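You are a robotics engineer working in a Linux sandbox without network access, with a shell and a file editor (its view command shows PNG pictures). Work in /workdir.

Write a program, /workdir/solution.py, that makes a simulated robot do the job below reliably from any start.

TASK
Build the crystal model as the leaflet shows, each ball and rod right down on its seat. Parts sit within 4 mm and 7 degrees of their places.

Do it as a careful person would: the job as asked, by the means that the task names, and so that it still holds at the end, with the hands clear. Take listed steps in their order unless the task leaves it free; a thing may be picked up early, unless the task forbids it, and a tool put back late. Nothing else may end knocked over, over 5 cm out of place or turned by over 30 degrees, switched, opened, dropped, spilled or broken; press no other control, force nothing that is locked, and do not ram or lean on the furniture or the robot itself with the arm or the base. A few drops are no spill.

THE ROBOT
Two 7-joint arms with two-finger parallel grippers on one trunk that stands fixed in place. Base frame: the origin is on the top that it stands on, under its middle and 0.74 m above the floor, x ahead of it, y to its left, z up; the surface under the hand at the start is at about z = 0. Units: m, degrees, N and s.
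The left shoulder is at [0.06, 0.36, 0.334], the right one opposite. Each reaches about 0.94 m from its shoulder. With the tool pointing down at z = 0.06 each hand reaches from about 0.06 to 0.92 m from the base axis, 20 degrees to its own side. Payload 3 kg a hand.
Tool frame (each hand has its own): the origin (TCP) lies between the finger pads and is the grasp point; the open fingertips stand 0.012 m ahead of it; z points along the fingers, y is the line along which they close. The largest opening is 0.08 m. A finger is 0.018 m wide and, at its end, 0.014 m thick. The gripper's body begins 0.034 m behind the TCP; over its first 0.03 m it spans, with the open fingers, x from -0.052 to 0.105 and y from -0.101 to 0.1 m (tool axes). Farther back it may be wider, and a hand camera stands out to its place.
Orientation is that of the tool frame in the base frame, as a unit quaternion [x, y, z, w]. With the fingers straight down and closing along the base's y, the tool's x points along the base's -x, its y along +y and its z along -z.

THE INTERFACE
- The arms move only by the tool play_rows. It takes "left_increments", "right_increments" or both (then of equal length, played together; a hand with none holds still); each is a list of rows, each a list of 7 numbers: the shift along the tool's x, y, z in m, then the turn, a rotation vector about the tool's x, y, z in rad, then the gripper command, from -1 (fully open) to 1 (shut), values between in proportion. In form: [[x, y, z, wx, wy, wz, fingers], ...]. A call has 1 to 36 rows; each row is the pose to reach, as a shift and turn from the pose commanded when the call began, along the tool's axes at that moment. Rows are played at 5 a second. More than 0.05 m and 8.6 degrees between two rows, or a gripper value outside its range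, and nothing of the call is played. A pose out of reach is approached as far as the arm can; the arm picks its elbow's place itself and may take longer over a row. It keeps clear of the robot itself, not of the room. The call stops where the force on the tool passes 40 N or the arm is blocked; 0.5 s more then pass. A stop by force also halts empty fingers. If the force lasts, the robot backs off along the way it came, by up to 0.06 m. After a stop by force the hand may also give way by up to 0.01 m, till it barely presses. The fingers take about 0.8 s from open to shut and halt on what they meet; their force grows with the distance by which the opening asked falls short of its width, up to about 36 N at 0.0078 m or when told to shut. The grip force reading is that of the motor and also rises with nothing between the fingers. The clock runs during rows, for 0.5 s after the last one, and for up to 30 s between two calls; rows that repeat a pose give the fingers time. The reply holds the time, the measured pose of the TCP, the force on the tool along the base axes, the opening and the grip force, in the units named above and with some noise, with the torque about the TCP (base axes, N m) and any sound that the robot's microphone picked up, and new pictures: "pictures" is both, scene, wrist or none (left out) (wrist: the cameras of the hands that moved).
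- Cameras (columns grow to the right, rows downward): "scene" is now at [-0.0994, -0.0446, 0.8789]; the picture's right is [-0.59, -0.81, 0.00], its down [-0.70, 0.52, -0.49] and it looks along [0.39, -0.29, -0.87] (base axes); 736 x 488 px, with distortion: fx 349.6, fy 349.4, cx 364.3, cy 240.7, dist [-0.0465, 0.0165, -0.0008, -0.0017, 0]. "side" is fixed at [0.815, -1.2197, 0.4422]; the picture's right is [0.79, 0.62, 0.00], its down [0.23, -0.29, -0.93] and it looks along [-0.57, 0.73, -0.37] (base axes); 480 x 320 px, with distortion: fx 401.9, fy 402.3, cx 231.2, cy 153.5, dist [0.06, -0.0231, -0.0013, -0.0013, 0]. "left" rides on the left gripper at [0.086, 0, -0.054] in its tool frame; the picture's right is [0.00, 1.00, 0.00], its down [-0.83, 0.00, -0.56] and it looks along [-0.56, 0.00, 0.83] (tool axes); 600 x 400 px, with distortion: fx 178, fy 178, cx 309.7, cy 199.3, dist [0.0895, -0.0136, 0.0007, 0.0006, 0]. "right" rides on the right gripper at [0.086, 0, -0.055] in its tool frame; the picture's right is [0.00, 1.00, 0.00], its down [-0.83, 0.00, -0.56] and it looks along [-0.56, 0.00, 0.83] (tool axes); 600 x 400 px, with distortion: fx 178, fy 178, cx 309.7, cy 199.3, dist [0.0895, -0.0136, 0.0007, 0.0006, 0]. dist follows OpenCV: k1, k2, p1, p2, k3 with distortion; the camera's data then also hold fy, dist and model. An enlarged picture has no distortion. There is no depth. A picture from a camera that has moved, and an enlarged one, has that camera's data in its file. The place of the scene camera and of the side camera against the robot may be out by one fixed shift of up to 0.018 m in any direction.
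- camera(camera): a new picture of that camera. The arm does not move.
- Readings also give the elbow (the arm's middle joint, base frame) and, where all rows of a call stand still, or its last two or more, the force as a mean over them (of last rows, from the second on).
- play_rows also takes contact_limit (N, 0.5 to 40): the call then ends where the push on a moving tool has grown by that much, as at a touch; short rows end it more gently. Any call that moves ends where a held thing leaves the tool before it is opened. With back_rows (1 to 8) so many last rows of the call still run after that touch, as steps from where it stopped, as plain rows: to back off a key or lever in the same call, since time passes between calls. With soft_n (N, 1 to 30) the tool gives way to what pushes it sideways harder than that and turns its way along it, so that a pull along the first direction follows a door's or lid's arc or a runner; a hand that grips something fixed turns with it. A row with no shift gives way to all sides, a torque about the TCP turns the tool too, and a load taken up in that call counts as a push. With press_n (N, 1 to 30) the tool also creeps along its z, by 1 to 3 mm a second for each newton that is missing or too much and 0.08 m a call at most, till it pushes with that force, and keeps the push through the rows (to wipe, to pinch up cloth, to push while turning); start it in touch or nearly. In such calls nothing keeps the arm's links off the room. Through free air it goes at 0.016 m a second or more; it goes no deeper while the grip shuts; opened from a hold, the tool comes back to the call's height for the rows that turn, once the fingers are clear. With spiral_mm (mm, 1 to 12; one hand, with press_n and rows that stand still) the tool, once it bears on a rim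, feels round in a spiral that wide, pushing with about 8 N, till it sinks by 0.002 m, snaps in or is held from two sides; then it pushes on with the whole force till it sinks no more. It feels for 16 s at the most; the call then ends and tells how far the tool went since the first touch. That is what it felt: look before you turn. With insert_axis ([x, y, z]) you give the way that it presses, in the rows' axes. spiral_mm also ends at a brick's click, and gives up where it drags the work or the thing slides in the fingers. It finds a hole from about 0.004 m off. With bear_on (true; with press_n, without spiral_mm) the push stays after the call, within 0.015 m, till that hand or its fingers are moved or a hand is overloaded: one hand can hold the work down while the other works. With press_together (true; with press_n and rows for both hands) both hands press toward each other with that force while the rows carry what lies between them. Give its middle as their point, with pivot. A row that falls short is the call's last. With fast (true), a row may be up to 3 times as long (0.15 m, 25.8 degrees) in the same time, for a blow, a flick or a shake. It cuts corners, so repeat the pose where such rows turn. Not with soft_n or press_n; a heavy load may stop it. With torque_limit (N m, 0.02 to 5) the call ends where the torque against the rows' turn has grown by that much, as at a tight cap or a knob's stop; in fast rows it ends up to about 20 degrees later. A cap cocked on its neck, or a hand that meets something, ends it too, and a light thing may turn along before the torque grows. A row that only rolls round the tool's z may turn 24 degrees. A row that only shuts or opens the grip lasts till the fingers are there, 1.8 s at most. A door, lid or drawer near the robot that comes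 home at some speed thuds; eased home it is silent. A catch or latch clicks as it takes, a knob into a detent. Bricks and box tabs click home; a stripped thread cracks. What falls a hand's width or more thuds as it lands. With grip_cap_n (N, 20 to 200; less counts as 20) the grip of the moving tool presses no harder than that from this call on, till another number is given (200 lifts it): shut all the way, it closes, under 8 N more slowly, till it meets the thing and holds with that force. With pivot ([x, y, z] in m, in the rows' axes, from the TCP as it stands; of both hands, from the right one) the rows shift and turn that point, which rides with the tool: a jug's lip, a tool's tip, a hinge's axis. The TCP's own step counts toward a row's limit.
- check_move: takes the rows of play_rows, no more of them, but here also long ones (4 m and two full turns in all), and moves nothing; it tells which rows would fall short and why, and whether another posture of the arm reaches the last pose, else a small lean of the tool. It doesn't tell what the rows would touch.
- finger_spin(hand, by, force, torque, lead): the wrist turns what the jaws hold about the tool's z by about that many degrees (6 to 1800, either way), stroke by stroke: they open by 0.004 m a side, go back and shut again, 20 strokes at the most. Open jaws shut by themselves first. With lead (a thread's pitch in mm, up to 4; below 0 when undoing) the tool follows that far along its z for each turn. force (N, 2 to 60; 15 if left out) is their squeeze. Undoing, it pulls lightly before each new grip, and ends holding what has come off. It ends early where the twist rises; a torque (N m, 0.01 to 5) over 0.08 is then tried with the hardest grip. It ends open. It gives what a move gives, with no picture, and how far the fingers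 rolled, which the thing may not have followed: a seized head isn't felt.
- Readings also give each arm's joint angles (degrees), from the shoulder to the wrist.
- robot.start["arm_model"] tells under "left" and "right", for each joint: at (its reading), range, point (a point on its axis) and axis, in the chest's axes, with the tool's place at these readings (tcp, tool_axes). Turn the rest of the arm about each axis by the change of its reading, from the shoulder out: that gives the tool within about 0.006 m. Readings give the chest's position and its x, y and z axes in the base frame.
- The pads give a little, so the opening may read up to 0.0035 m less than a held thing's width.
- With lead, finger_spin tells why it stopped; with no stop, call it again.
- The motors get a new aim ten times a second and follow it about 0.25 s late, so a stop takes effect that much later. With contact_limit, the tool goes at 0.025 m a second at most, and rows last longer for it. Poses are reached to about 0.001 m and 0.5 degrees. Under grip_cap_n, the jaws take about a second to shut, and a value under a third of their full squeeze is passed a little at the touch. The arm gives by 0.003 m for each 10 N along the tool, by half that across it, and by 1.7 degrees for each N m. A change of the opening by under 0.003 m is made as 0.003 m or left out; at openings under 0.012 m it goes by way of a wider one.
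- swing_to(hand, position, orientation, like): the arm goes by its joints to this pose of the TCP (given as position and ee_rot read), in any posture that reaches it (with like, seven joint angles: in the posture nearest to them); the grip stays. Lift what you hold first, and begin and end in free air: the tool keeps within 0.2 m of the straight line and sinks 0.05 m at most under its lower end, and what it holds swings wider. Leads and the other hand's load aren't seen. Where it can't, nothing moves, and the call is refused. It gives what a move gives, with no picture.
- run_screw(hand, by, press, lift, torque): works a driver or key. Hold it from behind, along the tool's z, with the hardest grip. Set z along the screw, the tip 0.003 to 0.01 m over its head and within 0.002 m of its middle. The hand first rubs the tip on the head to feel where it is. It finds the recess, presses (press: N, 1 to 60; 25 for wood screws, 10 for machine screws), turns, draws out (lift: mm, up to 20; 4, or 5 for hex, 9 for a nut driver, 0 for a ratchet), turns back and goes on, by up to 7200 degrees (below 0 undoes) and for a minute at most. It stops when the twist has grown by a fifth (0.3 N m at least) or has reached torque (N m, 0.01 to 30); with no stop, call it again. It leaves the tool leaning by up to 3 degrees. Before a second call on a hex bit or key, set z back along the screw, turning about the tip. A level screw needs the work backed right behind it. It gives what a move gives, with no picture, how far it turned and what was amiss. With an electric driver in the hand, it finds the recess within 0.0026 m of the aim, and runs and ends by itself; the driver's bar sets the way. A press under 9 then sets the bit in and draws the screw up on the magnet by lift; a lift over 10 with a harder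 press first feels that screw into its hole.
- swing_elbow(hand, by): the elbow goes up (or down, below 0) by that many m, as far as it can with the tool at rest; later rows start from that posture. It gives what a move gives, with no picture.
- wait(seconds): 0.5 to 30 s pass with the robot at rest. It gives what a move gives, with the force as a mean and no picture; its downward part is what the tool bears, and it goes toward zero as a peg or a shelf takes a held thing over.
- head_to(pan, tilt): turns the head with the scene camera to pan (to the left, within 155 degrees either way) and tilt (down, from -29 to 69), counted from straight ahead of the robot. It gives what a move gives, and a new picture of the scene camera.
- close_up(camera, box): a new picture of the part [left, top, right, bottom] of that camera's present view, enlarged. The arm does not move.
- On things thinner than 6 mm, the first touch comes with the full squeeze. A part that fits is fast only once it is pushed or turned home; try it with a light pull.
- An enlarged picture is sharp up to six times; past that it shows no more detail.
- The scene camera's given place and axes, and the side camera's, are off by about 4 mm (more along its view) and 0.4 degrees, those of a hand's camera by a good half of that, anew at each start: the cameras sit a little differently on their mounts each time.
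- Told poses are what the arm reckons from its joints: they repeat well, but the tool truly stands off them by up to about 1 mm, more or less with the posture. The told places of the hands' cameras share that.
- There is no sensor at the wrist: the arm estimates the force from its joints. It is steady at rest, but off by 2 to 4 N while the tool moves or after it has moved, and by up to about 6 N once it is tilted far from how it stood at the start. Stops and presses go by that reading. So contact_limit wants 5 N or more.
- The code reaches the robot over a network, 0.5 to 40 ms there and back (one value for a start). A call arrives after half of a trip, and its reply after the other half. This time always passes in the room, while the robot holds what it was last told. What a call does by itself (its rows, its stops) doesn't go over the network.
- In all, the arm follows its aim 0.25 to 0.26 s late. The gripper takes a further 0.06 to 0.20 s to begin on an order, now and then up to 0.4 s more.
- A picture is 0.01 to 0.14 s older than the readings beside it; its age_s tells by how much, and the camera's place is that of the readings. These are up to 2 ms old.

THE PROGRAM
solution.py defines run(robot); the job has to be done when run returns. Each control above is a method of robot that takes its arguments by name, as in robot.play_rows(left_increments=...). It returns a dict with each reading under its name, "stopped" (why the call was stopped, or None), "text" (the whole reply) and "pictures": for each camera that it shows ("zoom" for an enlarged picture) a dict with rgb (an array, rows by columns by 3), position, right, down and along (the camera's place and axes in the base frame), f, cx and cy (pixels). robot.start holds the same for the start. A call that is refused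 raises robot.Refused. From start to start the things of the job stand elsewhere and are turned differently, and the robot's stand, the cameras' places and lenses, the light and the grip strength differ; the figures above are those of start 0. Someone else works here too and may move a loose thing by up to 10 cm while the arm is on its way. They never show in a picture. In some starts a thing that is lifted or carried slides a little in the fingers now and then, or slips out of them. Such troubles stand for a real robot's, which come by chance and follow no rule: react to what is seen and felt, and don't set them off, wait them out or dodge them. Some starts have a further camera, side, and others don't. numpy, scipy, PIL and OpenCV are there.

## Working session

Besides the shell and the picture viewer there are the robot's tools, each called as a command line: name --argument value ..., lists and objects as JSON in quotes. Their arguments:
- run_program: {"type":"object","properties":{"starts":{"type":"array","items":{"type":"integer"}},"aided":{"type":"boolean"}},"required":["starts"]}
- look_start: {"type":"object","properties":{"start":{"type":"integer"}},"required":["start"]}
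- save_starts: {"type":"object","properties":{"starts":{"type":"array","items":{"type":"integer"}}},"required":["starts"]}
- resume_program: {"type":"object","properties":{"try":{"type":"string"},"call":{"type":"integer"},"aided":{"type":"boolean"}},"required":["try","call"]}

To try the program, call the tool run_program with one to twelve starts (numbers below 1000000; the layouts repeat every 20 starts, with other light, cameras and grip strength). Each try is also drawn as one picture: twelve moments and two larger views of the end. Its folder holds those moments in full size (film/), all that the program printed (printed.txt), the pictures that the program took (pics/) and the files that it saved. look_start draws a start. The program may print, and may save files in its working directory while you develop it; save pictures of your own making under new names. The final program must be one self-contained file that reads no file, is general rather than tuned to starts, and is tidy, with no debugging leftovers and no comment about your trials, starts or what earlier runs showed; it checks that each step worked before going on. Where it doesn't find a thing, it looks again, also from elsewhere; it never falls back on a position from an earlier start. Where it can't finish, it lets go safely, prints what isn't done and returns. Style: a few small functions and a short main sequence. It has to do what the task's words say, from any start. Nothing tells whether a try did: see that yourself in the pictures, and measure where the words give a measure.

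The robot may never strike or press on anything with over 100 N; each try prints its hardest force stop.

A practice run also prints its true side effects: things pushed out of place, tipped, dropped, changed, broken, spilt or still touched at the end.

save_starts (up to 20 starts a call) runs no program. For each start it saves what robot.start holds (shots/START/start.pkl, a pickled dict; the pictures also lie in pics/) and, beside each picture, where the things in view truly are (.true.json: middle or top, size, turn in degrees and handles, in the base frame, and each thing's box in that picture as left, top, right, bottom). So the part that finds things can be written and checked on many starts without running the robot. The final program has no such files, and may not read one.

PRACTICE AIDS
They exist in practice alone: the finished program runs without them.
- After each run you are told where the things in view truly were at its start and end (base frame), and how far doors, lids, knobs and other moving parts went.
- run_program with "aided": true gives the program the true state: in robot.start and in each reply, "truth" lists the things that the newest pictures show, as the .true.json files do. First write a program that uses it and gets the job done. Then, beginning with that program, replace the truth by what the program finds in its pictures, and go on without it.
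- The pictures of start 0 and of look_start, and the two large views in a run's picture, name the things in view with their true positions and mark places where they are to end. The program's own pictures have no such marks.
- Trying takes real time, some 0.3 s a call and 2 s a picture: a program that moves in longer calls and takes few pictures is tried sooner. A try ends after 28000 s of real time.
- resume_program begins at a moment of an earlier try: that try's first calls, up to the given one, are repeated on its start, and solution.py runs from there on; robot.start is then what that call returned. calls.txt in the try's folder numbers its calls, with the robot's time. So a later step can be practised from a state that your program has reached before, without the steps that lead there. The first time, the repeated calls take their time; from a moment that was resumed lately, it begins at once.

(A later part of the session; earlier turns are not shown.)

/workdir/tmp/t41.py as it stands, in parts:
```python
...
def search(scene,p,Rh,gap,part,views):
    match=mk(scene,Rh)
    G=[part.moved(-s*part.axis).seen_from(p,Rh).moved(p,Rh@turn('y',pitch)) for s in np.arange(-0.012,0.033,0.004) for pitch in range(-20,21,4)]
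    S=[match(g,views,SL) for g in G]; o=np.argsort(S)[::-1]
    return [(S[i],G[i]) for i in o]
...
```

```bash
cd /workdir; grep -n "" runs/022_start40/log.txt | sed -n '/TOOK corner rod/,/TOOK frame/p' | cut -c1-230 | head -150
```

```text
264:[ 320  392.4] TOOK corner rod cpu 3.6 posture [ 0.25 61.96  0.17 27.75 -0.    1.15  0.  ] load (-35.2 0.0 22.8) tilt 66 roll -0
265:[ 322  392.4] #96 spot_load corner rod share 0.99 d (0.0 -0.3 -0.2) rot [0.1 0.  0.1] tilt 0.2 
266:[ 323  392.4]   check right hand would fall short: row 15, 16, 17 (row 15: the arm would meet the robot's body; short by 0.004 m and 0.0 degrees; no clear posture reaches the last pose from here; it does with the tool turned b
267:[ 325  400.7]   play 36  (209.1 -568.3 316.2) err (0.3 0.5 -0.3) tip (0.1 1.0 -0.3) F [1.7, -0.5, -3.3] gap 0.0086 q [-28  -5 -26 133   0 118   2] elb [ 0.08 -0.41  0.66]  
268:[ 326  402.6]   play 7  (195.2 -580.4 206.2) err (0.9 -1.0 -0.3) tip (1.4 -1.4 -0.3) F [0.5, 0.4, -1.8] gap 0.0086 q [-31   8 -28 138   3 101  -3] elb [ 0.14 -0.45  0.64]  
269:[ 328  402.6] #97 spot_load corner rod share 0.94 d (0.6 1.3 1.1) rot [-0.1  0.1 -0.2] tilt 0.4 
270:[ 330  402.6] #98 spot_seat base share 0.76 d (0.3 -0.6 -0.8) rot [ 0.   0.  -0.1] tilt 0.0 
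271:[ 330  402.6] #99 spot_seat* base share 0.72 d (0.2 0.0 0.0) rot [0. 0. 0.] tilt 0.0 
272:[ 331  405.1]   play 8 14 (194.2 -581.2 178.1) err (0.1 0.3 0.4) tip (0.0 -0.3 0.4) F [1.6, -0.3, -3.5] gap 0.0086 q [-31  12 -28 138   4  97  -4] elb [ 0.16 -0.46  0.63]  
273:[ 333  405.1] #100 spot_load corner rod share 0.88 d (-0.4 -0.3 -0.6) rot [-0.  -0.6  0.1] tilt 0.9 
274:[ 335  405.1] #101 spot_seat base share 0.74 d (-0.5 -0.3 -0.0) rot [ 0.   0.  -0.1] tilt 0.0 
275:[ 335  405.1] #102 spot_seat* base share 1.00 d (0.2 0.6 0.0) rot [0. 0. 0.] tilt 0.0 
276:[ 336  406.9]   play 4 14 (193.9 -580.8 168.7) err (-0.1 0.0 0.0) tip (-0.3 0.3 0.1) F [1.5, 1.1, -2.3] gap 0.0086 q [-32  15 -28 137   5  97  -5] elb [ 0.17 -0.47  0.62]  
277:[ 337  408.2]   play 12 12 (194.1 -581.2 166.1) err (0.1 -0.4 28.4) tip (-0.2 0.3 28.5) F [1.8, 0.2, -1.2] gap 0.0086 q [-32  15 -28 137   5  97  -5] elb [ 0.17 -0.47  0.62] stopped in row 4 (right hand): the force on the tool
278:[ 337  408.2]   short 18.4
279:[ 338  409.7]   play 5  (193.3 -580.3 190.2) err (-0.7 0.5 -0.5) tip (-0.1 0.6 -0.5) F [0.9, 1.5, -1.8] gap 0.0086 q [-31  11 -28 137   4  99  -4] elb [ 0.15 -0.46  0.63]  
280:[ 340  409.7] #103 spot_load corner rod share 0.90 d (-0.0 0.0 0.2) rot [0.  0.3 0. ] tilt 0.3 
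281:[ 342  409.7] #104 spot_seat base share 0.75 d (-0.1 -0.5 0.1) rot [0.  0.  0.1] tilt 0.0 
282:[ 342  409.7] #105 spot_seat* base share 0.73 d (0.0 0.6 0.0) rot [0. 0. 0.] tilt 0.0 
283:[ 343  411.6]   play 5 14 (194.8 -582.2 178.3) err (0.0 -0.1 0.4) tip (-0.6 -0.2 0.4) F [0.6, 0.8, -1.7] gap 0.0086 q [-31  13 -28 137   4  98  -4] elb [ 0.16 -0.47  0.62]  
284:[ 345  411.6] #106 spot_load corner rod share 0.86 d (-0.2 0.2 -0.2) rot [-0.1 -0.5 -0. ] tilt 0.4 
285:[ 347  411.6] #107 spot_seat base share 0.73 d (-0.1 -0.6 -0.1) rot [ 0.   0.  -0.1] tilt 0.0 
286:[ 347  411.6] #108 spot_seat* base share 1.00 d (0.2 0.5 0.0) rot [0. 0. 0.] tilt 0.0 
287:[ 348  413.4]   play 4 14 (195.0 -582.5 169.0) err (0.4 -0.4 0.2) tip (0.9 -0.8 0.2) F [1.1, 0.0, -2.4] gap 0.0086 q [-32  15 -28 137   5  97  -5] elb [ 0.17 -0.47  0.62]  
288:[ 349  415.9]   play 12 12 (194.9 -582.1 147.8) err (0.3 0.0 10.0) tip (0.1 0.6 10.1) F [0.1, -0.1, -3.0] gap 0.0086 q [-32  18 -27 137   6  94  -6] elb [ 0.18 -0.48  0.61] stopped in row 10 (right hand): the force on the tool
289:[ 351  415.9] #109 spot_load corner rod share 0.96 d (0.4 -0.1 0.5) rot [ 0.   0.3 -0. ] tilt 0.6 
290:[ 351  415.9]   short 0.9
291:[ 352  417.1]   play 2  (194.9 -582.1 147.7) err (0.0 0.0 -0.1) F [0.2, -0.1, -2.8] gap 0.0235 q [-32  18 -27 137   6  94  -6] elb [ 0.18 -0.48  0.61]  
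292:[ 353  418.8]   play 6  (194.1 -581.6 207.9) err (-0.8 0.5 0.2) F [0.9, 0.5, -2.5] gap 0.0235 q [-31   9 -28 137   3 102  -3] elb [ 0.14 -0.46  0.63]  
293:[ 355  418.8] #110 put corner rod share 0.99 d (0.7 -0.4 -0.2) rot [0.2 0.  0.1] tilt 0.2 
294:[ 355  418.8] PUT corner rod 11 cpu 1.7 posture [  0.26 -58.82   0.21  -1.81  -0.     1.17   0.  ]
295:[ 357  428.2]   play 32  (182.9 -198.5 175.9) err (0.5 0.2 -1.6) F [-2.1, 2.5, 0.4] gap 0.0235 q [ 32   4  34 150 -14  93  -4] elb [ 0.11 -0.27  0.64]  
296:[ 359  428.2] #111 spot_part corner rod share 0.99 d (-1.0 0.1 0.0) rot [-0.1 -0.  -0.3] tilt 0.1 
297:[ 360  429.4]   play 3  (181.7 -198.4 141.8) err (0.3 0.1 -0.1) F [-0.7, 2.6, 1.1] gap 0.0235 q [ 32  10  33 150 -16  88  -1] elb [ 0.14 -0.26  0.63]  
298:[ 361  431.1]   play 6 10 (181.0 -198.9 117.4) err (-0.4 -0.4 0.5) F [-1.2, 2.2, 1.2] gap 0.0235 q [ 32  15  31 149 -19  85   2] elb [ 0.16 -0.24  0.62]  
299:[ 362  432.5]   play 2  (181.0 -198.9 117.3) err (0.0 0.0 -0.1) F [-1.4, 2.7, 1.2] gap 0.0089 q [ 32  16  31 149 -19  85   3] elb [ 0.17 -0.24  0.62]  
300:[ 363  434.2]   play 6  (181.4 -198.8 167.0) err (0.4 0.1 -0.3) tip (0.5 0.2 -0.3) F [-2.1, 3.1, 2.0] gap 0.0089 q [ 32   5  34 150 -14  91  -3] elb [ 0.12 -0.27  0.64]  
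301:[ 363  434.2] TOOK corner rod cpu 2.4 posture [ 0.2  53.02  0.17 26.44 -0.01  1.15  0.  ] load (-36.2 0.0 22.5) tilt 66 roll -0
302:[ 365  434.2] #112 spot_load corner rod share 0.87 d (-0.4 -0.2 -0.4) rot [ 0.3 -1.2  0.8] tilt 1.5 
303:[ 366  434.2]   check right hand would fall short: row 13, 14, 15 (row 13: the arm would meet the robot's body; short by 0.005 m and 0.0 degrees; no clear posture reaches the last pose from here; it does with the tool turned b
304:[ 368  439.1]   play 20  (325.6 -420.0 205.8) err (0.8 0.4 -0.8) tip (0.1 0.6 -0.8) F [-1.1, 0.1, 1.6] gap 0.0089 q [  2   6   3 141 -23  98 -14] elb [ 0.17 -0.35  0.64]  
305:[ 370  439.1] #113 spot_load corner rod share 0.76 d (-0.1 0.3 -0.2) rot [-0.  -0.3 -0. ] tilt 0.3 
306:[ 371  439.1] #114 SEARCH corner rod
307:[ 373  439.1] #115 spot_load corner rod share 0.73 d (-0.4 0.1 0.1) rot [-0.  -0.1  0. ] tilt 1.7 
308:[ 375  439.1] #116 spot_seat base share 0.78 d (-0.2 0.3 -0.6) rot [0.  0.  0.2] tilt 0.0 
309:[ 375  439.1] #117 spot_seat* base share 0.66 d (0.0 -0.4 0.0) rot [0. 0. 0.] tilt 0.0 
310:[ 376  446.0]   play 8 14 (324.4 -421.0 177.9) err (-0.1 -0.4 -0.1) tip (0.2 -0.6 -0.1) F [-3.1, 0.0, 0.2] gap 0.0089 q [  2  10   3 141 -24  94 -12] elb [ 0.19 -0.35  0.63]  
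311:[ 378  446.0] #118 spot_load corner rod share 0.74 d (-1.0 0.1 -1.0) rot [ 0.  -1.2 -0. ] tilt 1.3 
312:[ 379  446.0] #119 SEARCH corner rod
313:[ 381  446.0] #120 spot_load corner rod share 0.78 d (-0.2 0.1 0.0) rot [-0.3  0.   0.1] tilt 1.5 
314:[ 383  446.0] #121 spot_seat base share 0.75 d (0.0 0.5 -0.2) rot [0. 0. 0.] tilt 0.0 
315:[ 383  446.0] #122 spot_seat* base share 1.00 d (-0.0 -0.2 0.0) rot [0. 0. 0.] tilt 0.0 
316:[ 384  452.1]   play 4 14 (324.2 -420.0 169.4) err (-0.0 0.6 0.2) tip (-0.2 0.9 0.2) F [-1.5, -0.3, -0.7] gap 0.0089 q [  2  12   3 140 -24  94 -12] elb [ 0.21 -0.35  0.63]  
317:[ 385  453.4]   play 12 12 (324.7 -420.5 166.5) err (0.5 0.1 28.3) tip (-0.2 0.1 28.3) F [-1.4, -0.5, 1.0] gap 0.0089 q [  2  13   3 140 -24  94 -11] elb [ 0.21 -0.35  0.62] stopped in row 4 (right hand): the force on the tool
318:[ 385  453.4]   short 18.3
319:[ 386  454.9]   play 5  (323.6 -420.9 190.6) err (-0.6 -0.3 -0.6) tip (0.1 -0.3 -0.6) F [-0.5, 0.3, 0.0] gap 0.0089 q [  2   8   3 141 -23  97 -12] elb [ 0.19 -0.35  0.64]  
320:[ 388  454.9] #123 spot_load corner rod share 0.69 d (0.1 -0.0 0.3) rot [-0.  -0.1 -0. ] tilt 0.5 
321:[ 389  454.9] #124 SEARCH corner rod
322:[ 391  454.9] #125 spot_load corner rod share 0.66 d (0.1 0.1 -0.1) rot [-0.2  0.   0.1] tilt 2.9 
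323:[ 393  454.9] #126 spot_seat base share 0.81 d (-0.0 0.2 0.2) rot [ 0.  0. -0.] tilt 0.0 
324:[ 393  454.9] #127 spot_seat* base share 0.68 d (-0.0 -0.1 0.0) rot [0. 0. 0.] tilt 0.0 
325:[ 394  461.4]   play 5 14 (325.6 -419.0 179.3) err (-0.2 0.7 0.9) tip (-0.5 0.9 0.9) F [-1.7, 1.0, -0.3] gap 0.0089 q [  2  11   3 140 -23  96 -12] elb [ 0.2  -0.35  0.63]  
326:[ 396  461.4] #128 spot_load corner rod share 0.66 d (-0.4 -0.3 -0.2) rot [ 0.  -0.4  0.2] tilt 0.4 
327:[ 397  461.4] #129 SEARCH corner rod
328:[ 399  461.4] #130 spot_load corner rod share 0.69 d (0.9 -0.0 -0.6) rot [-0.2  0.1  0.2] tilt 0.7 
329:[ 401  461.4] #131 spot_seat base share 0.79 d (0.0 -0.1 0.0) rot [0. 0. 0.] tilt 0.0 
330:[ 401  461.4] #132 spot_seat* base share 1.00 d (-0.2 -0.0 0.0) rot [0. 0. 0.] tilt 0.0 
331:[ 402  467.5]   play 4 14 (325.4 -420.3 168.8) err (-0.2 -0.6 -0.9) tip (-0.3 -1.1 -0.9) F [-1.5, 0.2, -0.4] gap 0.0089 q [  2  13   3 140 -24  95 -11] elb [ 0.21 -0.35  0.62]  
332:[ 403  468.8]   play 12 12 (325.7 -420.7 166.3) err (0.1 -1.0 27.6) tip (0.0 -1.0 27.6) F [-1.8, 0.3, 0.8] gap 0.0089 q [  2  13   3 140 -24  95 -12] elb [ 0.21 -0.35  0.62] stopped in row 4 (right hand): the force on the tool
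333:[ 403  468.8]   short 17.6
334:[ 404  470.3]   play 5  (325.8 -419.6 191.6) err (0.2 0.1 -0.1) tip (0.1 0.1 -0.1) F [-2.0, 0.0, -0.1] gap 0.0089 q [  2   9   3 140 -23  98 -13] elb [ 0.19 -0.35  0.63]  
335:[ 406  470.3] #133 spot_load corner rod share 0.63 d (-0.1 0.1 0.4) rot [-0.1  0.5 -0.1] tilt 0.5 
336:[ 407  470.3] #134 SEARCH corner rod
337:[ 409  470.3] #135 spot_load corner rod share 0.67 d (-0.5 0.0 0.3) rot [-0.1 -0.   0.1] tilt 2.3 
338:[ 411  470.3] #136 spot_seat base share 0.79 d (0.1 0.1 -0.2) rot [ 0.  0. -0.] tilt 0.0 
339:[ 411  470.3] #137 spot_seat* base share 0.71 d (0.1 -0.5 0.0) rot [0. 0. 0.] tilt 0.0 
340:[ 412  476.8]   play 5 14 (322.4 -421.8 178.9) err (-0.8 -0.2 0.1) tip (-0.4 -0.6 0.1) F [-0.6, 0.4, 0.5] gap 0.0089 q [  2  10   3 141 -24  96 -12] elb [ 0.2  -0.35  0.63]  
341:[ 414  476.8] #138 spot_load corner rod share 0.64 d (-0.4 0.1 -0.1) rot [-0.  -0.3 -0. ] tilt 0.4 
342:[ 415  476.8] #139 SEARCH corner rod
343:[ 417  476.8] #140 spot_load corner rod share 0.68 d (-0.4 0.3 0.2) rot [0.2 0.  0.2] tilt 3.2 
344:[ 419  476.8] #141 spot_seat base share 0.76 d (-0.2 0.4 0.3) rot [ 0.  0. -0.] tilt 0.0 
345:[ 419  476.8] #142 spot_seat* base share 0.76 d (-0.1 -0.1 0.0) rot [0. 0. 0.] tilt 0.0 
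346:[ 420  482.9]   play 4 14 (323.4 -421.0 170.1) err (0.5 0.4 -0.2) tip (0.1 0.6 -0.2) F [-2.2, 0.4, -0.1] gap 0.0089 q [  2  12   3 140 -24  95 -12] elb [ 0.21 -0.35  0.63]  
347:[ 421  484.3]   play 12 12 (323.5 -420.9 166.4) err (0.6 0.5 27.1) tip (-0.3 0.7 27.1) F [-0.8, 1.3, 1.7] gap 0.0089 q [  2  13   3 140 -24  94 -12] elb [ 0.21 -0.35  0.62] stopped in row 4 (right hand): the force on the tool 
348:[ 421  484.3]   short 17.1
349:[ 422  485.8]   play 5  (323.0 -421.3 192.2) err (0.1 0.1 -0.1) tip (1.2 0.3 -0.2) F [-1.9, -0.7, -0.5] gap 0.0089 q [  2   8   3 141 -23  97 -13] elb [ 0.19 -0.35  0.64]  
350:[ 424  485.8] #143 spot_load corner rod share 0.56 d (-0.1 -0.2 0.3) rot [-0.  -0.2 -0. ] tilt 0.8 
351:[ 425  485.8] #144 SEARCH corner rod
352:[ 427  485.8] #145 spot_load corner rod share 0.63 d (-0.2 0.1 0.2) rot [ 0.  -0.   0.1] tilt 3.4 
353:[ 429  485.8] #146 spot_seat base share 0.79 d (-0.1 -0.0 -0.4) rot [ 0.  0. -0.] tilt 0.0 
354:[ 429  485.8] #147 spot_seat* base share 1.00 d (-0.0 -0.2 0.0) rot [0. 0. 0.] tilt 0.0 
355:[ 430  492.2]   play 5 14 (328.9 -418.1 186.6) err (-0.2 -0.1 -0.2) tip (-0.1 -0.2 -0.2) F [-1.4, -0.3, -0.1] gap 0.0089 q [  3  12   3 138 -23 100 -12] elb [ 0.21 -0.35  0.62]  
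356:[ 432  492.2] #148 spot_load corner rod share 0.62 d (-0.4 -0.0 -0.5) rot [-0.  -0.4  0.1] tilt 0.4 
357:[ 433  492.2] #149 SEARCH corner rod
358:[ 435  492.2] #150 spot_load corner rod share 0.61 d (0.1 0.0 -0.1) rot [-0.2  0.1  0.2] tilt 0.4 
359:[ 437  492.2] #151 spot_seat base share 0.72 d (0.6 0.6 0.7) rot [ 0.   0.  -0.1] tilt 0.0 
360:[ 437  492.2] #152 spot_seat* base share 0.00 d (0.0 0.0 0.0) rot [0. 0. 0.] tilt 0.0 
361:[ 438  499.2]   play 4 14 (329.3 -418.0 178.5) err (-0.3 -0.3 -0.2) tip (-0.8 -0.1 -0.1) F [-2.5, -0.8, -0.9] gap 0.0089 q [  3  14   3 138 -23  99 -12] elb [ 0.22 -0.35  0.62]  
362:[ 439  501.2]   play 12 12 (329.4 -417.8 165.5) err (-0.2 -0.1 17.8) tip (-0.3 0.0 17.8) F [-1.0, 0.1, 1.8] gap 0.0089 q [  3  16   3 137 -24  97 -11] elb [ 0.23 -0.35  0.62] stopped in row 7 (right hand): the force on the too
363:[ 440  502.5]   play 7 24 (330.0 -417.5 164.7) err (0.4 0.2 17.0) tip (-0.2 -0.1 17.1) F [0.0, -0.8, 0.8] gap 0.0089 q [  3  16   3 137 -24  98 -11] elb [ 0.23 -0.35  0.61] stopped in row 4 (right hand): the force on the tool 
364:[ 440  502.5]   short 7.0
365:[ 441  504.2]   play 6  (328.9 -418.1 200.6) err (-0.7 -0.4 -0.1) tip (-0.5 -0.2 -0.1) F [-2.2, -0.1, -0.1] gap 0.0089 q [  3  11   3 138 -23 102 -13] elb [ 0.2  -0.35  0.63]  
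366:[ 443  504.2] #153 spot_load corner rod share 0.50 d (0.1 0.1 0.2) rot [-0.   0.5  0. ] tilt 0.4 
367:[ 444  504.2] #154 SEARCH corner rod
368:[ 446  504.2] #155 spot_load corner rod share 0.61 d (-1.1 -0.0 0.7) rot [ 0.2 -0.1  0. ] tilt 2.2 
369:[ 448  504.2] #156 spot_seat base share 0.72 d (0.0 0.2 -0.1) rot [ 0.  0. -0.] tilt 0.0 
370:[ 448  504.2] #157 spot_seat* base share 0.00 d (0.0 0.0 0.0) rot [0. 0. 0.] tilt 0.0 
371:[ 449  511.1]   play 4 14 (328.0 -419.4 198.4) err (0.3 -0.2 0.4) tip (1.0 -0.2 0.3) F [-2.4, 1.3, 0.1] gap 0.0089 q [  3  12   3 137 -24 103 -12] elb [ 0.21 -0.35  0.63]  
372:[ 451  511.1] #158 spot_load corner rod share 0.51 d (-0.5 0.2 -0.5) rot [ 0.1 -1.   0. ] tilt 1.3 
373:[ 452  511.1] #159 SEARCH corner rod
374:[ 454  511.1] #160 spot_load corner rod share 0.47 d (-0.8 0.1 0.0) rot [-0.1  0.4  0.1] tilt 2.5 
375:[ 456  511.1] #161 spot_seat base share 0.74 d (-0.1 -0.0 0.1) rot [0.  0.  0.1] tilt 0.0 
376:[ 456  511.1] #162 spot_seat* base share 0.67 d (0.2 -0.8 0.0) rot [0. 0. 0.] tilt 0.0 
377:[ 457  518.4]   play 4 14 (328.3 -419.9 188.8) err (-0.0 0.1 -0.5) tip (0.2 0.4 -0.5) F [-0.7, 0.0, 0.4] gap 0.0089 q [  3  14   3 137 -24 102 -12] elb [ 0.22 -0.35  0.62]  
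378:[ 458  521.3]   play 12 12 (327.9 -419.7 158.4) err (-0.4 0.3 0.1) tip (-0.6 0.1 0.2) F [-1.5, 0.0, 0.3] gap 0.0089 q [  3  19   3 136 -24  99 -10] elb [ 0.24 -0.35  0.61]  
379:[ 458  521.3]   short inf
380:[ 459  523.6]   play 9  (328.5 -420.1 211.0) err (0.2 -0.1 -0.3) tip (-0.4 -0.5 -0.2) F [-1.8, 1.2, -0.1] gap 0.0089 q [  3  12   3 136 -24 105 -13] elb [ 0.2  -0.35  0.63]  
381:[ 459  523.6] TROUBLE in put : the corner rod did not go onto its seat
382:[ 461  525.3]   play 6  (328.2 -420.0 271.1) err (-0.3 0.1 0.1) tip (-0.1 0.1 0.1) F [-1.7, 0.1, -1.3] gap 0.0089 q [  4   4   3 136 -24 113 -17] elb [ 0.16 -0.35  0.64]  
383:[ 463  525.3] #163 spot_load corner rod share 0.37 d (-0.3 0.0 -0.1) rot [-0.  -0.4  0. ] tilt 0.2 
384:[ 464  525.3] #164 SEARCH corner rod
385:[ 466  525.3] #165 spot_load corner rod share 0.58 d (-0.6 0.0 1.0) rot [ 0.1 -0.7 -0. ] tilt 8.4 
386:[ 468  534.7]   play 12  (193.7 -425.6 229.7) err (-0.5 -0.3 -0.2) tip (0.1 -0.4 -0.2) F [-1.1, 1.2, 0.6] gap 0.0089 q [  8  -5   7 162 -26 105 -12] elb [ 0.11 -0.34  0.66]  
387:[ 470  534.7] #166 spot_load corner rod share 0.34 d (-0.7 -0.0 -1.1) rot [ 0.  -1.5 -0.1] tilt 1.7 
388:[ 471  534.7] #167 SEARCH corner rod
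389:[ 473  534.7] #168 spot_load corner rod share 0.64 d (0.7 0.2 -0.0) rot [ 0.1  0.6 -0.3] tilt 22.1 
390:[ 473  534.7] TROUBLE in put : the corner rod has swung in the fingers
391:[ 475  543.6]   play 5  (194.5 -425.8 289.8) err (0.8 -0.2 0.1) tip (0.7 -0.0 0.1) F [-1.4, 0.0, -0.7] gap 0.0089 q [  8 -16   8 161 -26 115 -18] elb [ 0.05 -0.35  0.66]  
392:[ 477  543.6] #169 spot_load corner rod share 0.60 d (0.0 0.1 -0.0) rot [ 0.1  0.2 -0.2] tilt 22.0 
393:[ 478  543.6] #170 SEARCH corner rod
394:[ 480  543.6] #171 spot_load corner rod share 0.66 d (0.0 -0.1 0.3) rot [-0.1  0.8  0. ] tilt 38.6 
395:[ 480  543.6] TROUBLE in carry : the corner rod cannot be brought to a seat as it is held
396:[ 482  552.6]   play 6  (194.4 -425.8 349.7) err (-0.1 0.0 -0.1) tip (0.0 -0.2 -0.1) F [-1.5, 1.4, -0.2] gap 0.0089 q [  9 -25   8 158 -28 125 -25] elb [-0.   -0.36  0.66]  
397:[ 484  558.7]   play 27  (173.8 -780.5 67.8) err (-0.1 1.0 -0.3) tip (-0.3 0.9 -0.0) F [1.6, 2.2, 2.5] gap 0.0089 q [ -27   21  -41  146   38   22 -124] elb [ 0.19 -0.49  0.61]  
398:[ 485  561.8]   play 13 8 (174.0 -782.0 23.4) err (0.1 -0.5 0.3) tip (0.2 -0.3 -0.1) F [0.3, 0.2, 2.1] gap 0.0089 q [ -35   29  -31  143   50   18 -133] elb [ 0.21 -0.52  0.58]  
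399:[ 486  563.0]   play 2  (173.8 -781.7 22.3) err (-0.2 0.3 -1.1) F [-0.9, 0.9, -0.1] gap 0.0238 q [ -35   29  -31  143   50   18 -133] elb [ 0.21 -0.52  0.58]  
400:[ 488  564.7]   play 6  (173.5 -781.7 82.5) err (-0.3 0.0 0.2) F [-0.8, 1.3, -0.7] gap 0.0238 q [ -24   18  -45  147   34   23 -121] elb [ 0.18 -0.48  0.62]  
401:[ 490  568.7]   play 17  (285.0 -930.4 384.8) err (-0.1 1.3 -0.0) F [0.2, 1.1, -0.4] gap 0.0238 q [-10  28 -67  92  11  80 -77] elb [ 0.22 -0.46  0.6 ]  
402:[ 494  571.9]   play 13  (344.1 -727.7 367.8) err (-0.2 -1.0 1.0) F [0.0, 0.2, -0.4] gap 0.0238 q [  57   22 -110  119    1   82  -57] elb [ 0.18 -0.33  0.64]  
403:[ 497  575.1]   play 13  (460.5 -529.7 379.6) err (0.5 0.3 -0.4) F [-0.2, 0.3, -0.1] gap 0.0238 q [  80   35 -113  120   19   91  -44] elb [ 0.16 -0.22  0.61]  
404:[ 498  579.6]   swing_to 0  (460.0 -530.5 379.4)  F [-1.8, -0.4, 0.0] gap 0.0238 q [-38 -11  17 121  -4  87 -21] elb [ 0.09 -0.35  0.66]  
405:[ 500  582.4]   play 11  (285.1 -520.4 385.1) err (-0.0 1.3 0.3) F [-1.3, 0.5, 1.0] gap 0.0238 q [-39 -44   7 148  -3  88 -34] elb [-0.06 -0.25  0.62]  
406:[ 504  585.6]   play 13  (344.3 -317.4 367.0) err (0.0 -0.7 0.2) F [-1.3, 0.0, -0.5] gap 0.0238 q [-28 -38  29 142  14  96 -10] elb [-0.04 -0.26  0.63]  
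407:[ 507  589.0]   play 14  (459.9 -529.6 380.1) err (-0.1 0.4 0.1) F [-1.1, 0.6, 0.8] gap 0.0238 q [-40 -11  18 121  -4  87 -21] elb [ 0.09 -0.35  0.66]  
408:[ 508  591.1]   swing_to 0  (459.5 -529.8 379.8)  F [-0.9, 0.9, 0.2] gap 0.0238 q [  6 -11 -24 121 -10  88 -15] elb [ 0.08 -0.39  0.66]  
409:[ 510  595.9]   play 21  (285.3 -111.9 386.8) err (0.2 -0.2 2.0) F [0.2, 1.5, 0.5] gap 0.0238 q [ 30 -34  10 141  15  84  35] elb [-0.04 -0.4   0.64]  
410:[ 512  595.9] #172 SHAFTS cpu 3.1 corner rod (209.2 -770.5 22.0) tilt 81 head 23 
411:[ 512  595.9] #173 STOCK cpu 8.9 mount (-2.0 0.6 -3.8 4.9 -2.7 2.1) missing {} built 11 ['corner rod (209.2 -770.5 22.0) tilt 81 head 23 ']
412:[ 514  610.9]   play 27  (378.0 -757.6 312.6) err (2.8 -0.0 -0.4) F [-0.4, 0.6, 0.9] gap 0.0238 q [-11   7 -34 113 -19  81 -44] elb [ 0.16 -0.42  0.64]  
413:[ 517  617.4]   play 29  (90.6 -887.1 313.1) err (0.3 -0.1 0.1) F [0.8, 2.2, -0.4] gap 0.0238 q [-38  22 -63 104  34  94  24] elb [ 0.14 -0.51  0.61]  
```

```bash
cd /workdir; python3 dev/ov.py 022_start40 4 480 100 112 113 118 128 143 171 -g 1.6; cp tmp/a.png tmp/a1.png; python3 dev/ov.py 022_start40 4 480 100 112 113 118 128 143 171 -r -g 1.6
```

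```text
(no output)
```

View /workdir/tmp/a1.png

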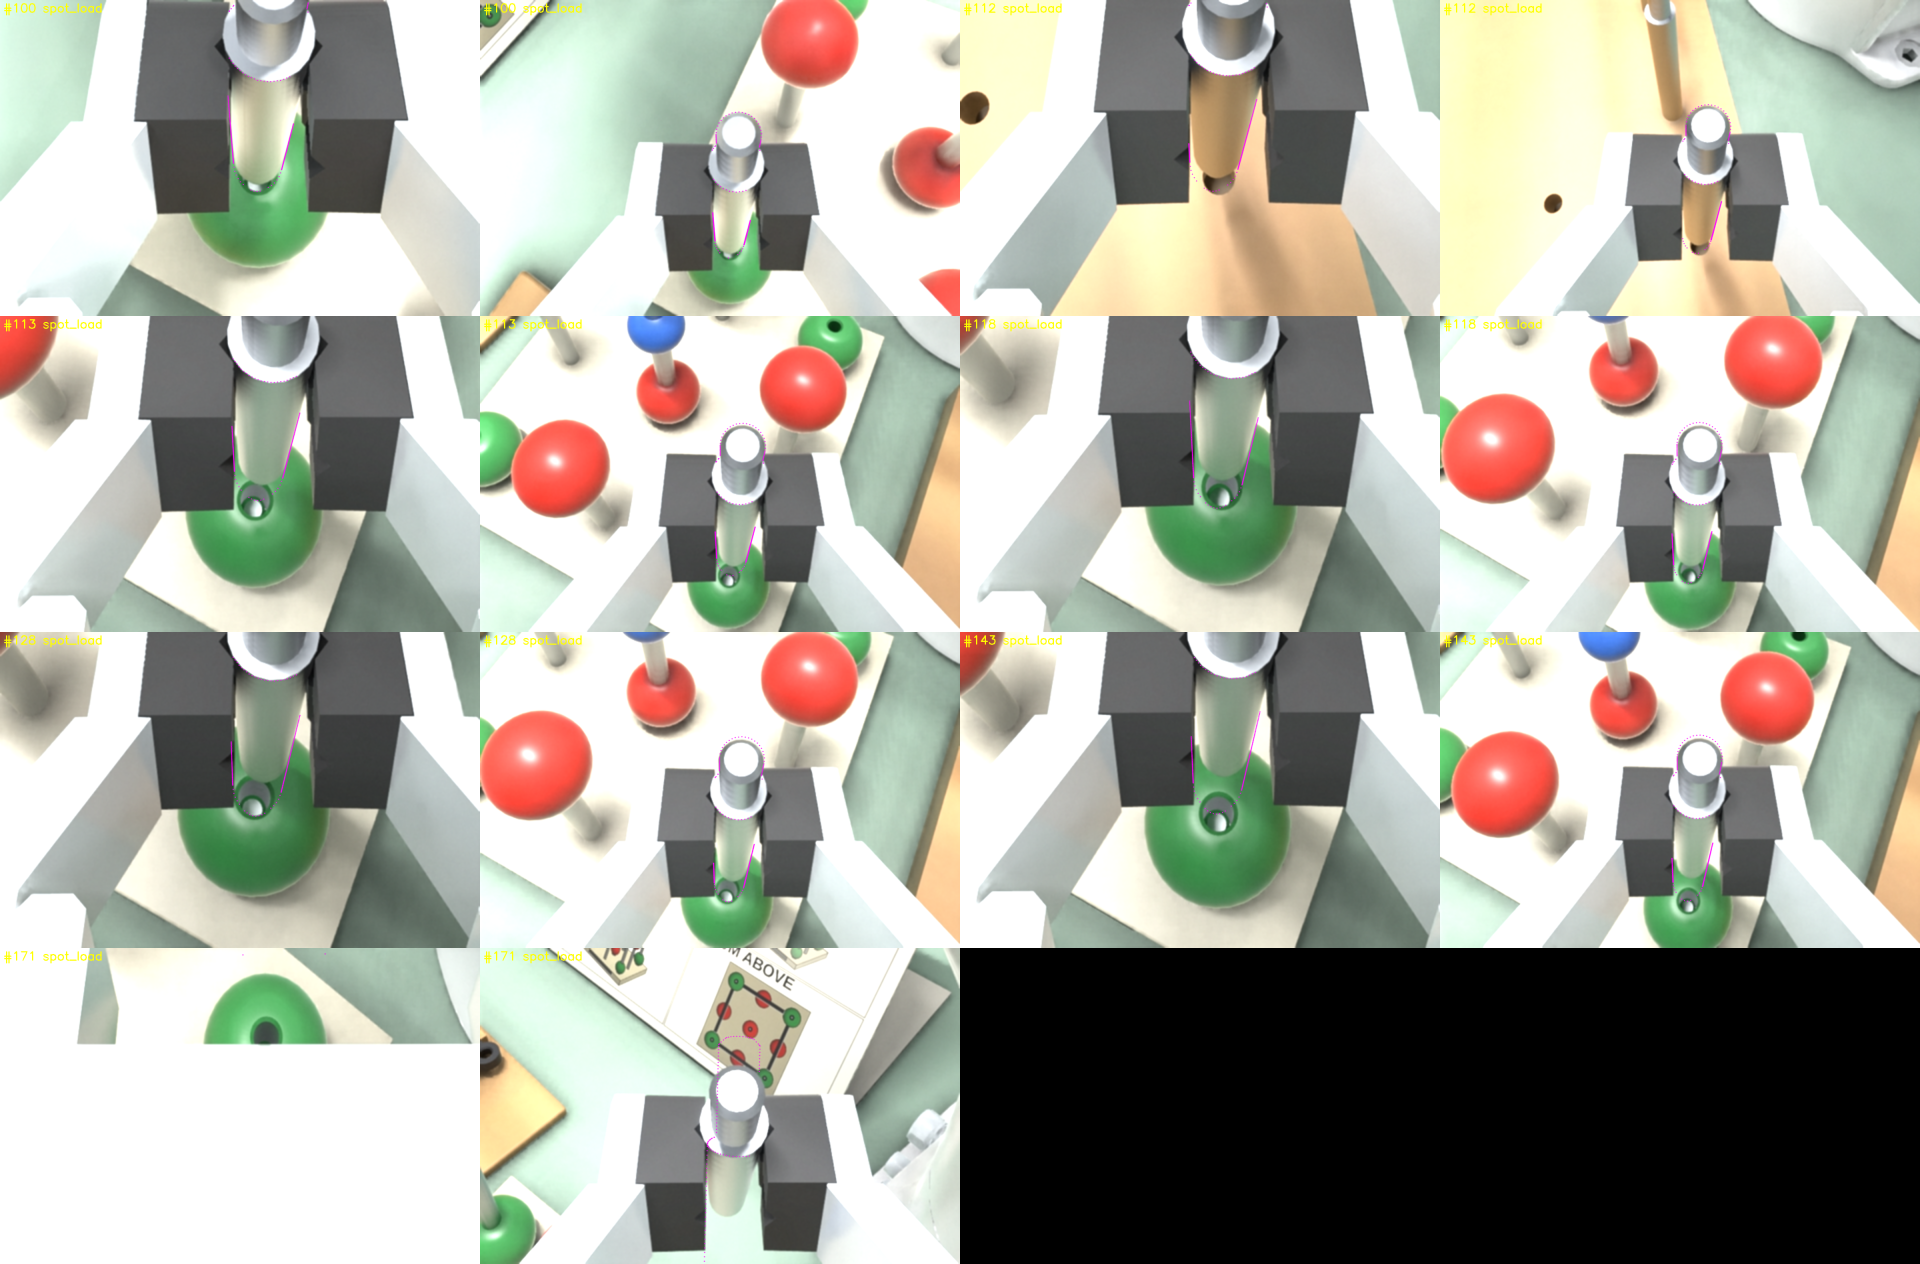

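```bash
cd /workdir; cat > tmp/t60.py <<'E'
import re,glob,collections,sys
S=collections.defaultdict(list)
for f in sorted(glob.glob('runs/0[12]*_start*/log.txt')):
    if f[5:8]<'016': continue
    cur=None
    for l in open(f):
        m=re.search(r'TOOK (.*?) cpu.*posture \[\s*(\S+).*tilt (\S+) roll',l)
        if m: cur=dict(run=f[5:-8],kind=m[1],r=float(m[2]),tilt=int(m[3]),shorts=[],searches=0,shares=[],ok=False,first=None); S[m[1]].append(cur)
        elif cur:
            if m:=re.search(r'short (\S+)$',l.strip()): cur['shorts'].append(float(m[1]))
            if 'SEARCH' in l: cur['searches']+=1
            if m:=re.search(r'#(\d+) spot_load .* share (\S+)',l): cur['shares'].append(float(m[2])); cur['first']=cur['first'] or m[1]
            if ' PUT ' in l: cur['ok']=True; cur=None
for k in ('corner rod','centre rod','stemmed ball'):
    by=collections.defaultdict(list)
    for c in S[k]: by[c['tilt']].append(c)
    print(k)
    for t in sorted(by):
        L=by[t]; print('  tilt',t,'n',len(L),'ok',sum(c['ok'] for c in L),'first try',sum(c['ok'] and len(c['shorts'])==1 for c in L),'searched',sum(c['searches']>0 for c in L),'mean share %.2f'%(sum(c['shares'][0] for c in L if c['shares'])/max(1,sum(bool(c['shares']) for c in L))), [(c['run'],c['first'],c['shorts']) for c in L if len(c['shorts'])>1])
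E
python3 tmp/t60.py
```

```text
corner rod
  tilt -48 n 5 ok 4 first try 4 searched 0 mean share 0.99 []
  tilt -42 n 22 ok 19 first try 19 searched 1 mean share 0.97 []
  tilt -36 n 16 ok 15 first try 14 searched 0 mean share 1.00 [('017_start9', '105', [20.5, 1.8])]
  tilt -30 n 2 ok 2 first try 2 searched 0 mean share 0.99 []
  tilt -24 n 1 ok 1 first try 1 searched 0 mean share 0.96 []
  tilt 0 n 3 ok 2 first try 2 searched 0 mean share 0.99 []
  tilt 6 n 11 ok 8 first try 8 searched 0 mean share 0.98 []
  tilt 12 n 18 ok 14 first try 14 searched 0 mean share 0.98 []
  tilt 17 n 1 ok 1 first try 1 searched 0 mean share 0.93 []
  tilt 18 n 48 ok 42 first try 42 searched 1 mean share 0.97 []
  tilt 23 n 2 ok 0 first try 0 searched 0 mean share 0.00 []
  tilt 24 n 45 ok 32 first try 32 searched 4 mean share 0.94 [('020_start37', '114', [inf, inf, inf, inf, inf, inf, inf, inf, inf, inf])]
  tilt 29 n 1 ok 0 first try 0 searched 0 mean share 0.00 []
  tilt 30 n 1 ok 0 first try 0 searched 0 mean share 0.00 []
  tilt 48 n 1 ok 1 first try 1 searched 1 mean share 0.82 []
  tilt 54 n 1 ok 1 first try 1 searched 0 mean share 0.84 []
  tilt 66 n 3 ok 2 first try 0 searched 2 mean share 0.89 [('022_start40', '96', [18.4, 0.9]), ('022_start40', '112', [18.3, 17.6, 17.1, 7.0, inf]), ('022_start40', '176', [19.0, 1.8])]
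  tilt 84 n 1 ok 1 first try 1 searched 0 mean share 1.00 []
centre rod
  tilt -30 n 1 ok 1 first try 1 searched 0 mean share 0.99 []
  tilt 0 n 8 ok 8 first try 8 searched 0 mean share 0.99 []
  tilt 6 n 11 ok 11 first try 11 searched 0 mean share 0.98 []
  tilt 12 n 10 ok 10 first try 10 searched 1 mean share 0.97 []
  tilt 18 n 6 ok 6 first try 6 searched 0 mean share 0.95 []
  tilt 24 n 1 ok 1 first try 1 searched 0 mean share 0.96 []
stemmed ball
  tilt -60 n 1 ok 1 first try 1 searched 0 mean share 0.83 []
  tilt -54 n 1 ok 1 first try 1 searched 0 mean share 0.75 []
  tilt -48 n 2 ok 2 first try 1 searched 0 mean share 0.91 [('018_start15', '83', [13.2, 2.0])]
  tilt -42 n 8 ok 8 first try 8 searched 1 mean share 0.90 []
  tilt -38 n 1 ok 1 first try 1 searched 0 mean share 0.95 []
  tilt -36 n 8 ok 8 first try 8 searched 0 mean share 0.93 []
  tilt -31 n 2 ok 2 first try 2 searched 0 mean share 0.96 []
  tilt -30 n 4 ok 4 first try 4 searched 0 mean share 0.92 []
  tilt -25 n 1 ok 1 first try 1 searched 0 mean share 0.94 []
  tilt 0 n 39 ok 38 first try 37 searched 0 mean share 0.95 [('022_start49', '84', [11.2, 11.7, 0.8])]
  tilt 6 n 35 ok 35 first try 33 searched 2 mean share 0.94 [('018_start1', '124', [11.1, 2.4]), ('022_start50', '76', [8.5, 3.1])]
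  tilt 7 n 1 ok 1 first try 1 searched 0 mean share 0.92 []
  tilt 12 n 29 ok 21 first try 19 searched 4 mean share 0.91 [('022_start43', '86', [10.9, 10.6, 1.3]), ('022_start51', '54', [6.3, 1.9])]
  tilt 13 n 1 ok 1 first try 1 searched 0 mean share 0.94 []
  tilt 18 n 8 ok 8 first try 8 searched 1 mean share 0.92 []
  tilt 19 n 1 ok 1 first try 1 searched 0 mean share 0.94 []
  tilt 24 n 14 ok 11 first try 11 searched 0 mean share 0.94 []
  tilt 25 n 3 ok 3 first try 3 searched 0 mean share 0.94 []
  tilt 43 n 1 ok 1 first try 0 searched 0 mean share 0.89 [('017_start12', '86', [11.3, 1.2])]
```

```bash
cd /workdir; cat dev/vis.py | head -40; cat tmp/t21.py
```

```text
import sys,pickle,glob,time,numpy as np,cv2,json
np.set_printoptions(precision=4,suppress=True,linewidth=170)
src=''.join(open(f).read() for f in sorted(glob.glob('/workdir/src/*.py')))
import os
if open('/workdir/tmp/sol.py').read()!=src: open(f'/workdir/tmp/sol.{os.getpid()}','w').write(src); os.rename(f'/workdir/tmp/sol.{os.getpid()}','/workdir/tmp/sol.py')
sys.path.insert(0,'/workdir/tmp')
from sol import *
def load(d): return {n:(p,s) for n,p,s in pickle.load(open(d+'/log.pkl','rb'))}
def mkview(p,s,mount=np.zeros(6)):
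    R=Rot.from_quat(s['right_ee_rot']).as_matrix(); P=np.array(s['right_position'])
    v=View(p,mount,[P+block(*b)@R.T for b in hand_boxes(s['right_finger_gap'])[:5]]); v.rgb=p['rgb']; return v
def draw(v,things,scene=None,sc=2,gain=1,color=(255,0,255),im=None):
    if im is None: im=cv2.resize(np.clip((v.root**2)[...,::-1]*gain,0,255).astype('u1'),None,fx=sc,fy=sc,interpolation=cv2.INTER_CUBIC)
    seen=v.cover(things if scene is None else scene)
    for t in things:
        for q in v.project(outline(v,t,seen)[:,:3])[0]: cv2.circle(im,tuple(np.round(((q+.5)*sc-.5)*16).astype(int)),12,color,-1,cv2.LINE_AA,4)
    return im
def mont(ims,cols,out='/workdir/tmp/a.png',w=None):
    H,W=ims[0].shape[:2]
    if w: H=int(H*w/W); W=w
    ims=[cv2.resize(i,(W,H),interpolation=cv2.INTER_AREA) for i in ims]
    while len(ims)%cols: ims.append(ims[0]*0)
    cv2.imwrite(out,np.vstack([np.hstack(ims[r:r+cols]) for r in range(0,len(ims),cols)]))
def truth(k,name=None):
    T=pickle.load(open(f'/workdir/sv/{k}/log.pkl','rb'))[0][2]['truth']
    return [t for t in T if name is None or name in t['name']]
# the whole job on a kinematic stand-in, with perfect sight
import os,sys; sys.path.insert(0,'tmp')
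from t11 import *
import sol
class Fake:
    class Refused(Exception): pass
    def __init__(s,k):
        s.start=pickle.load(open(f'shots/{k}/start.pkl','rb')); s.L=Linkage(s.start); s.q=np.radians([s.start['right_joint angles']]); s.st=dict(s.start); s.t=0; s.minx=1; s.sw=0; s.lsw=0; s.tl=0; s.H=[]; s.miss=0
        s.p=np.array(s.st['right_position']); s.R=Rot.from_quat(s.st['right_ee_rot']).as_matrix(); s.w=None
    def rep(s,stopped=None):
        s.st=dict(s.st,right_position=s.p,right_ee_rot=Rot.from_matrix(s.R).as_quat(),text='',stopped=stopped); s.st['right_joint angles']=np.degrees(s.q[0]); return s.st
    def play_rows(s,right_increments=None,contact_limit=None,**k):
        if right_increments is None: return s.rep()
        poses=[(s.p+s.R@r[:3],s.R@Rot.from_rotvec(r[3:6]).as_matrix()) for r in right_increments]
        for P in in_steps([(s.p,s.R)]+poses,0.008):
            s.q,w=s.L.step(s.q,*P); s.miss=max(s.miss,w[0]/1e3)
        s.p,s.R=poses[-1]; s.t+=.5+.2*len(poses); s.tl+=bool(s.w)*(.5+.2*len(poses)); f=right_increments[-1][6]; s.st['right_finger_gap']=max((1-f)*.04,s.w or 0); return s.rep()
    def check_move(s,**k): return {'text':'every row is in reach'}
    def swing_to(s,like,**k): s.q=np.radians([like]); s.p,s.R=HUB; s.sw+=1; s.lsw+=bool(s.w); s.t+=3; return s.rep()
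def spot_part(b,part): b.arm.robot.w=part.shape.width-.0015
sol.spot_part=spot_part; sol.spot_load=sol.spot_seat=lambda *a:None; sol.close_ups=lambda *a:[]; sol.fit=lambda *a,**k:1
def press(b,seat,pose): b.arm.move([pose],.004); b.arm.robot.H.append(f'{seat.kind[0]}{angle(pose[1][:,2],-UP):.0f}/{np.degrees(b.arm.robot.q[0,3]):.0f}'); b.arm.robot.w=None; return 0
sol.press_home=press
for k in map(int,sys.argv[1:]):
    b=bench_of(k); r=Fake(k); b.arm=Arm(r); b.filled=set(); b.failures=0; make_room(b.arm); r.miss=0; t0=time.time(); line=[]
    for spread in (1,2,3):
        b.arm.picture=lambda *a:0; line.append(str(len(overview(b,spread,0))//2))
    b.arm.look=lambda *a:0; line.append(str(len(look_round(b,b.plates['base'],.01)))); r.t=0
    for a in range(1 if os.environ.get("D") else 4):
        try: build(b); break
        except Trouble as e: line.append(f'[{len(b.built)}] {e}'); b.failures+=1; back_off(b.arm)
    print(k,f'cpu {time.time()-t0:.0f} t {r.t:.0f} held {r.tl:.0f} swings {r.sw} loaded {r.lsw} miss {r.miss*1e3:.1f} built {len(b.built)}',' '.join(line),*(r.H if os.environ.get('H') else ()),flush=True)
```

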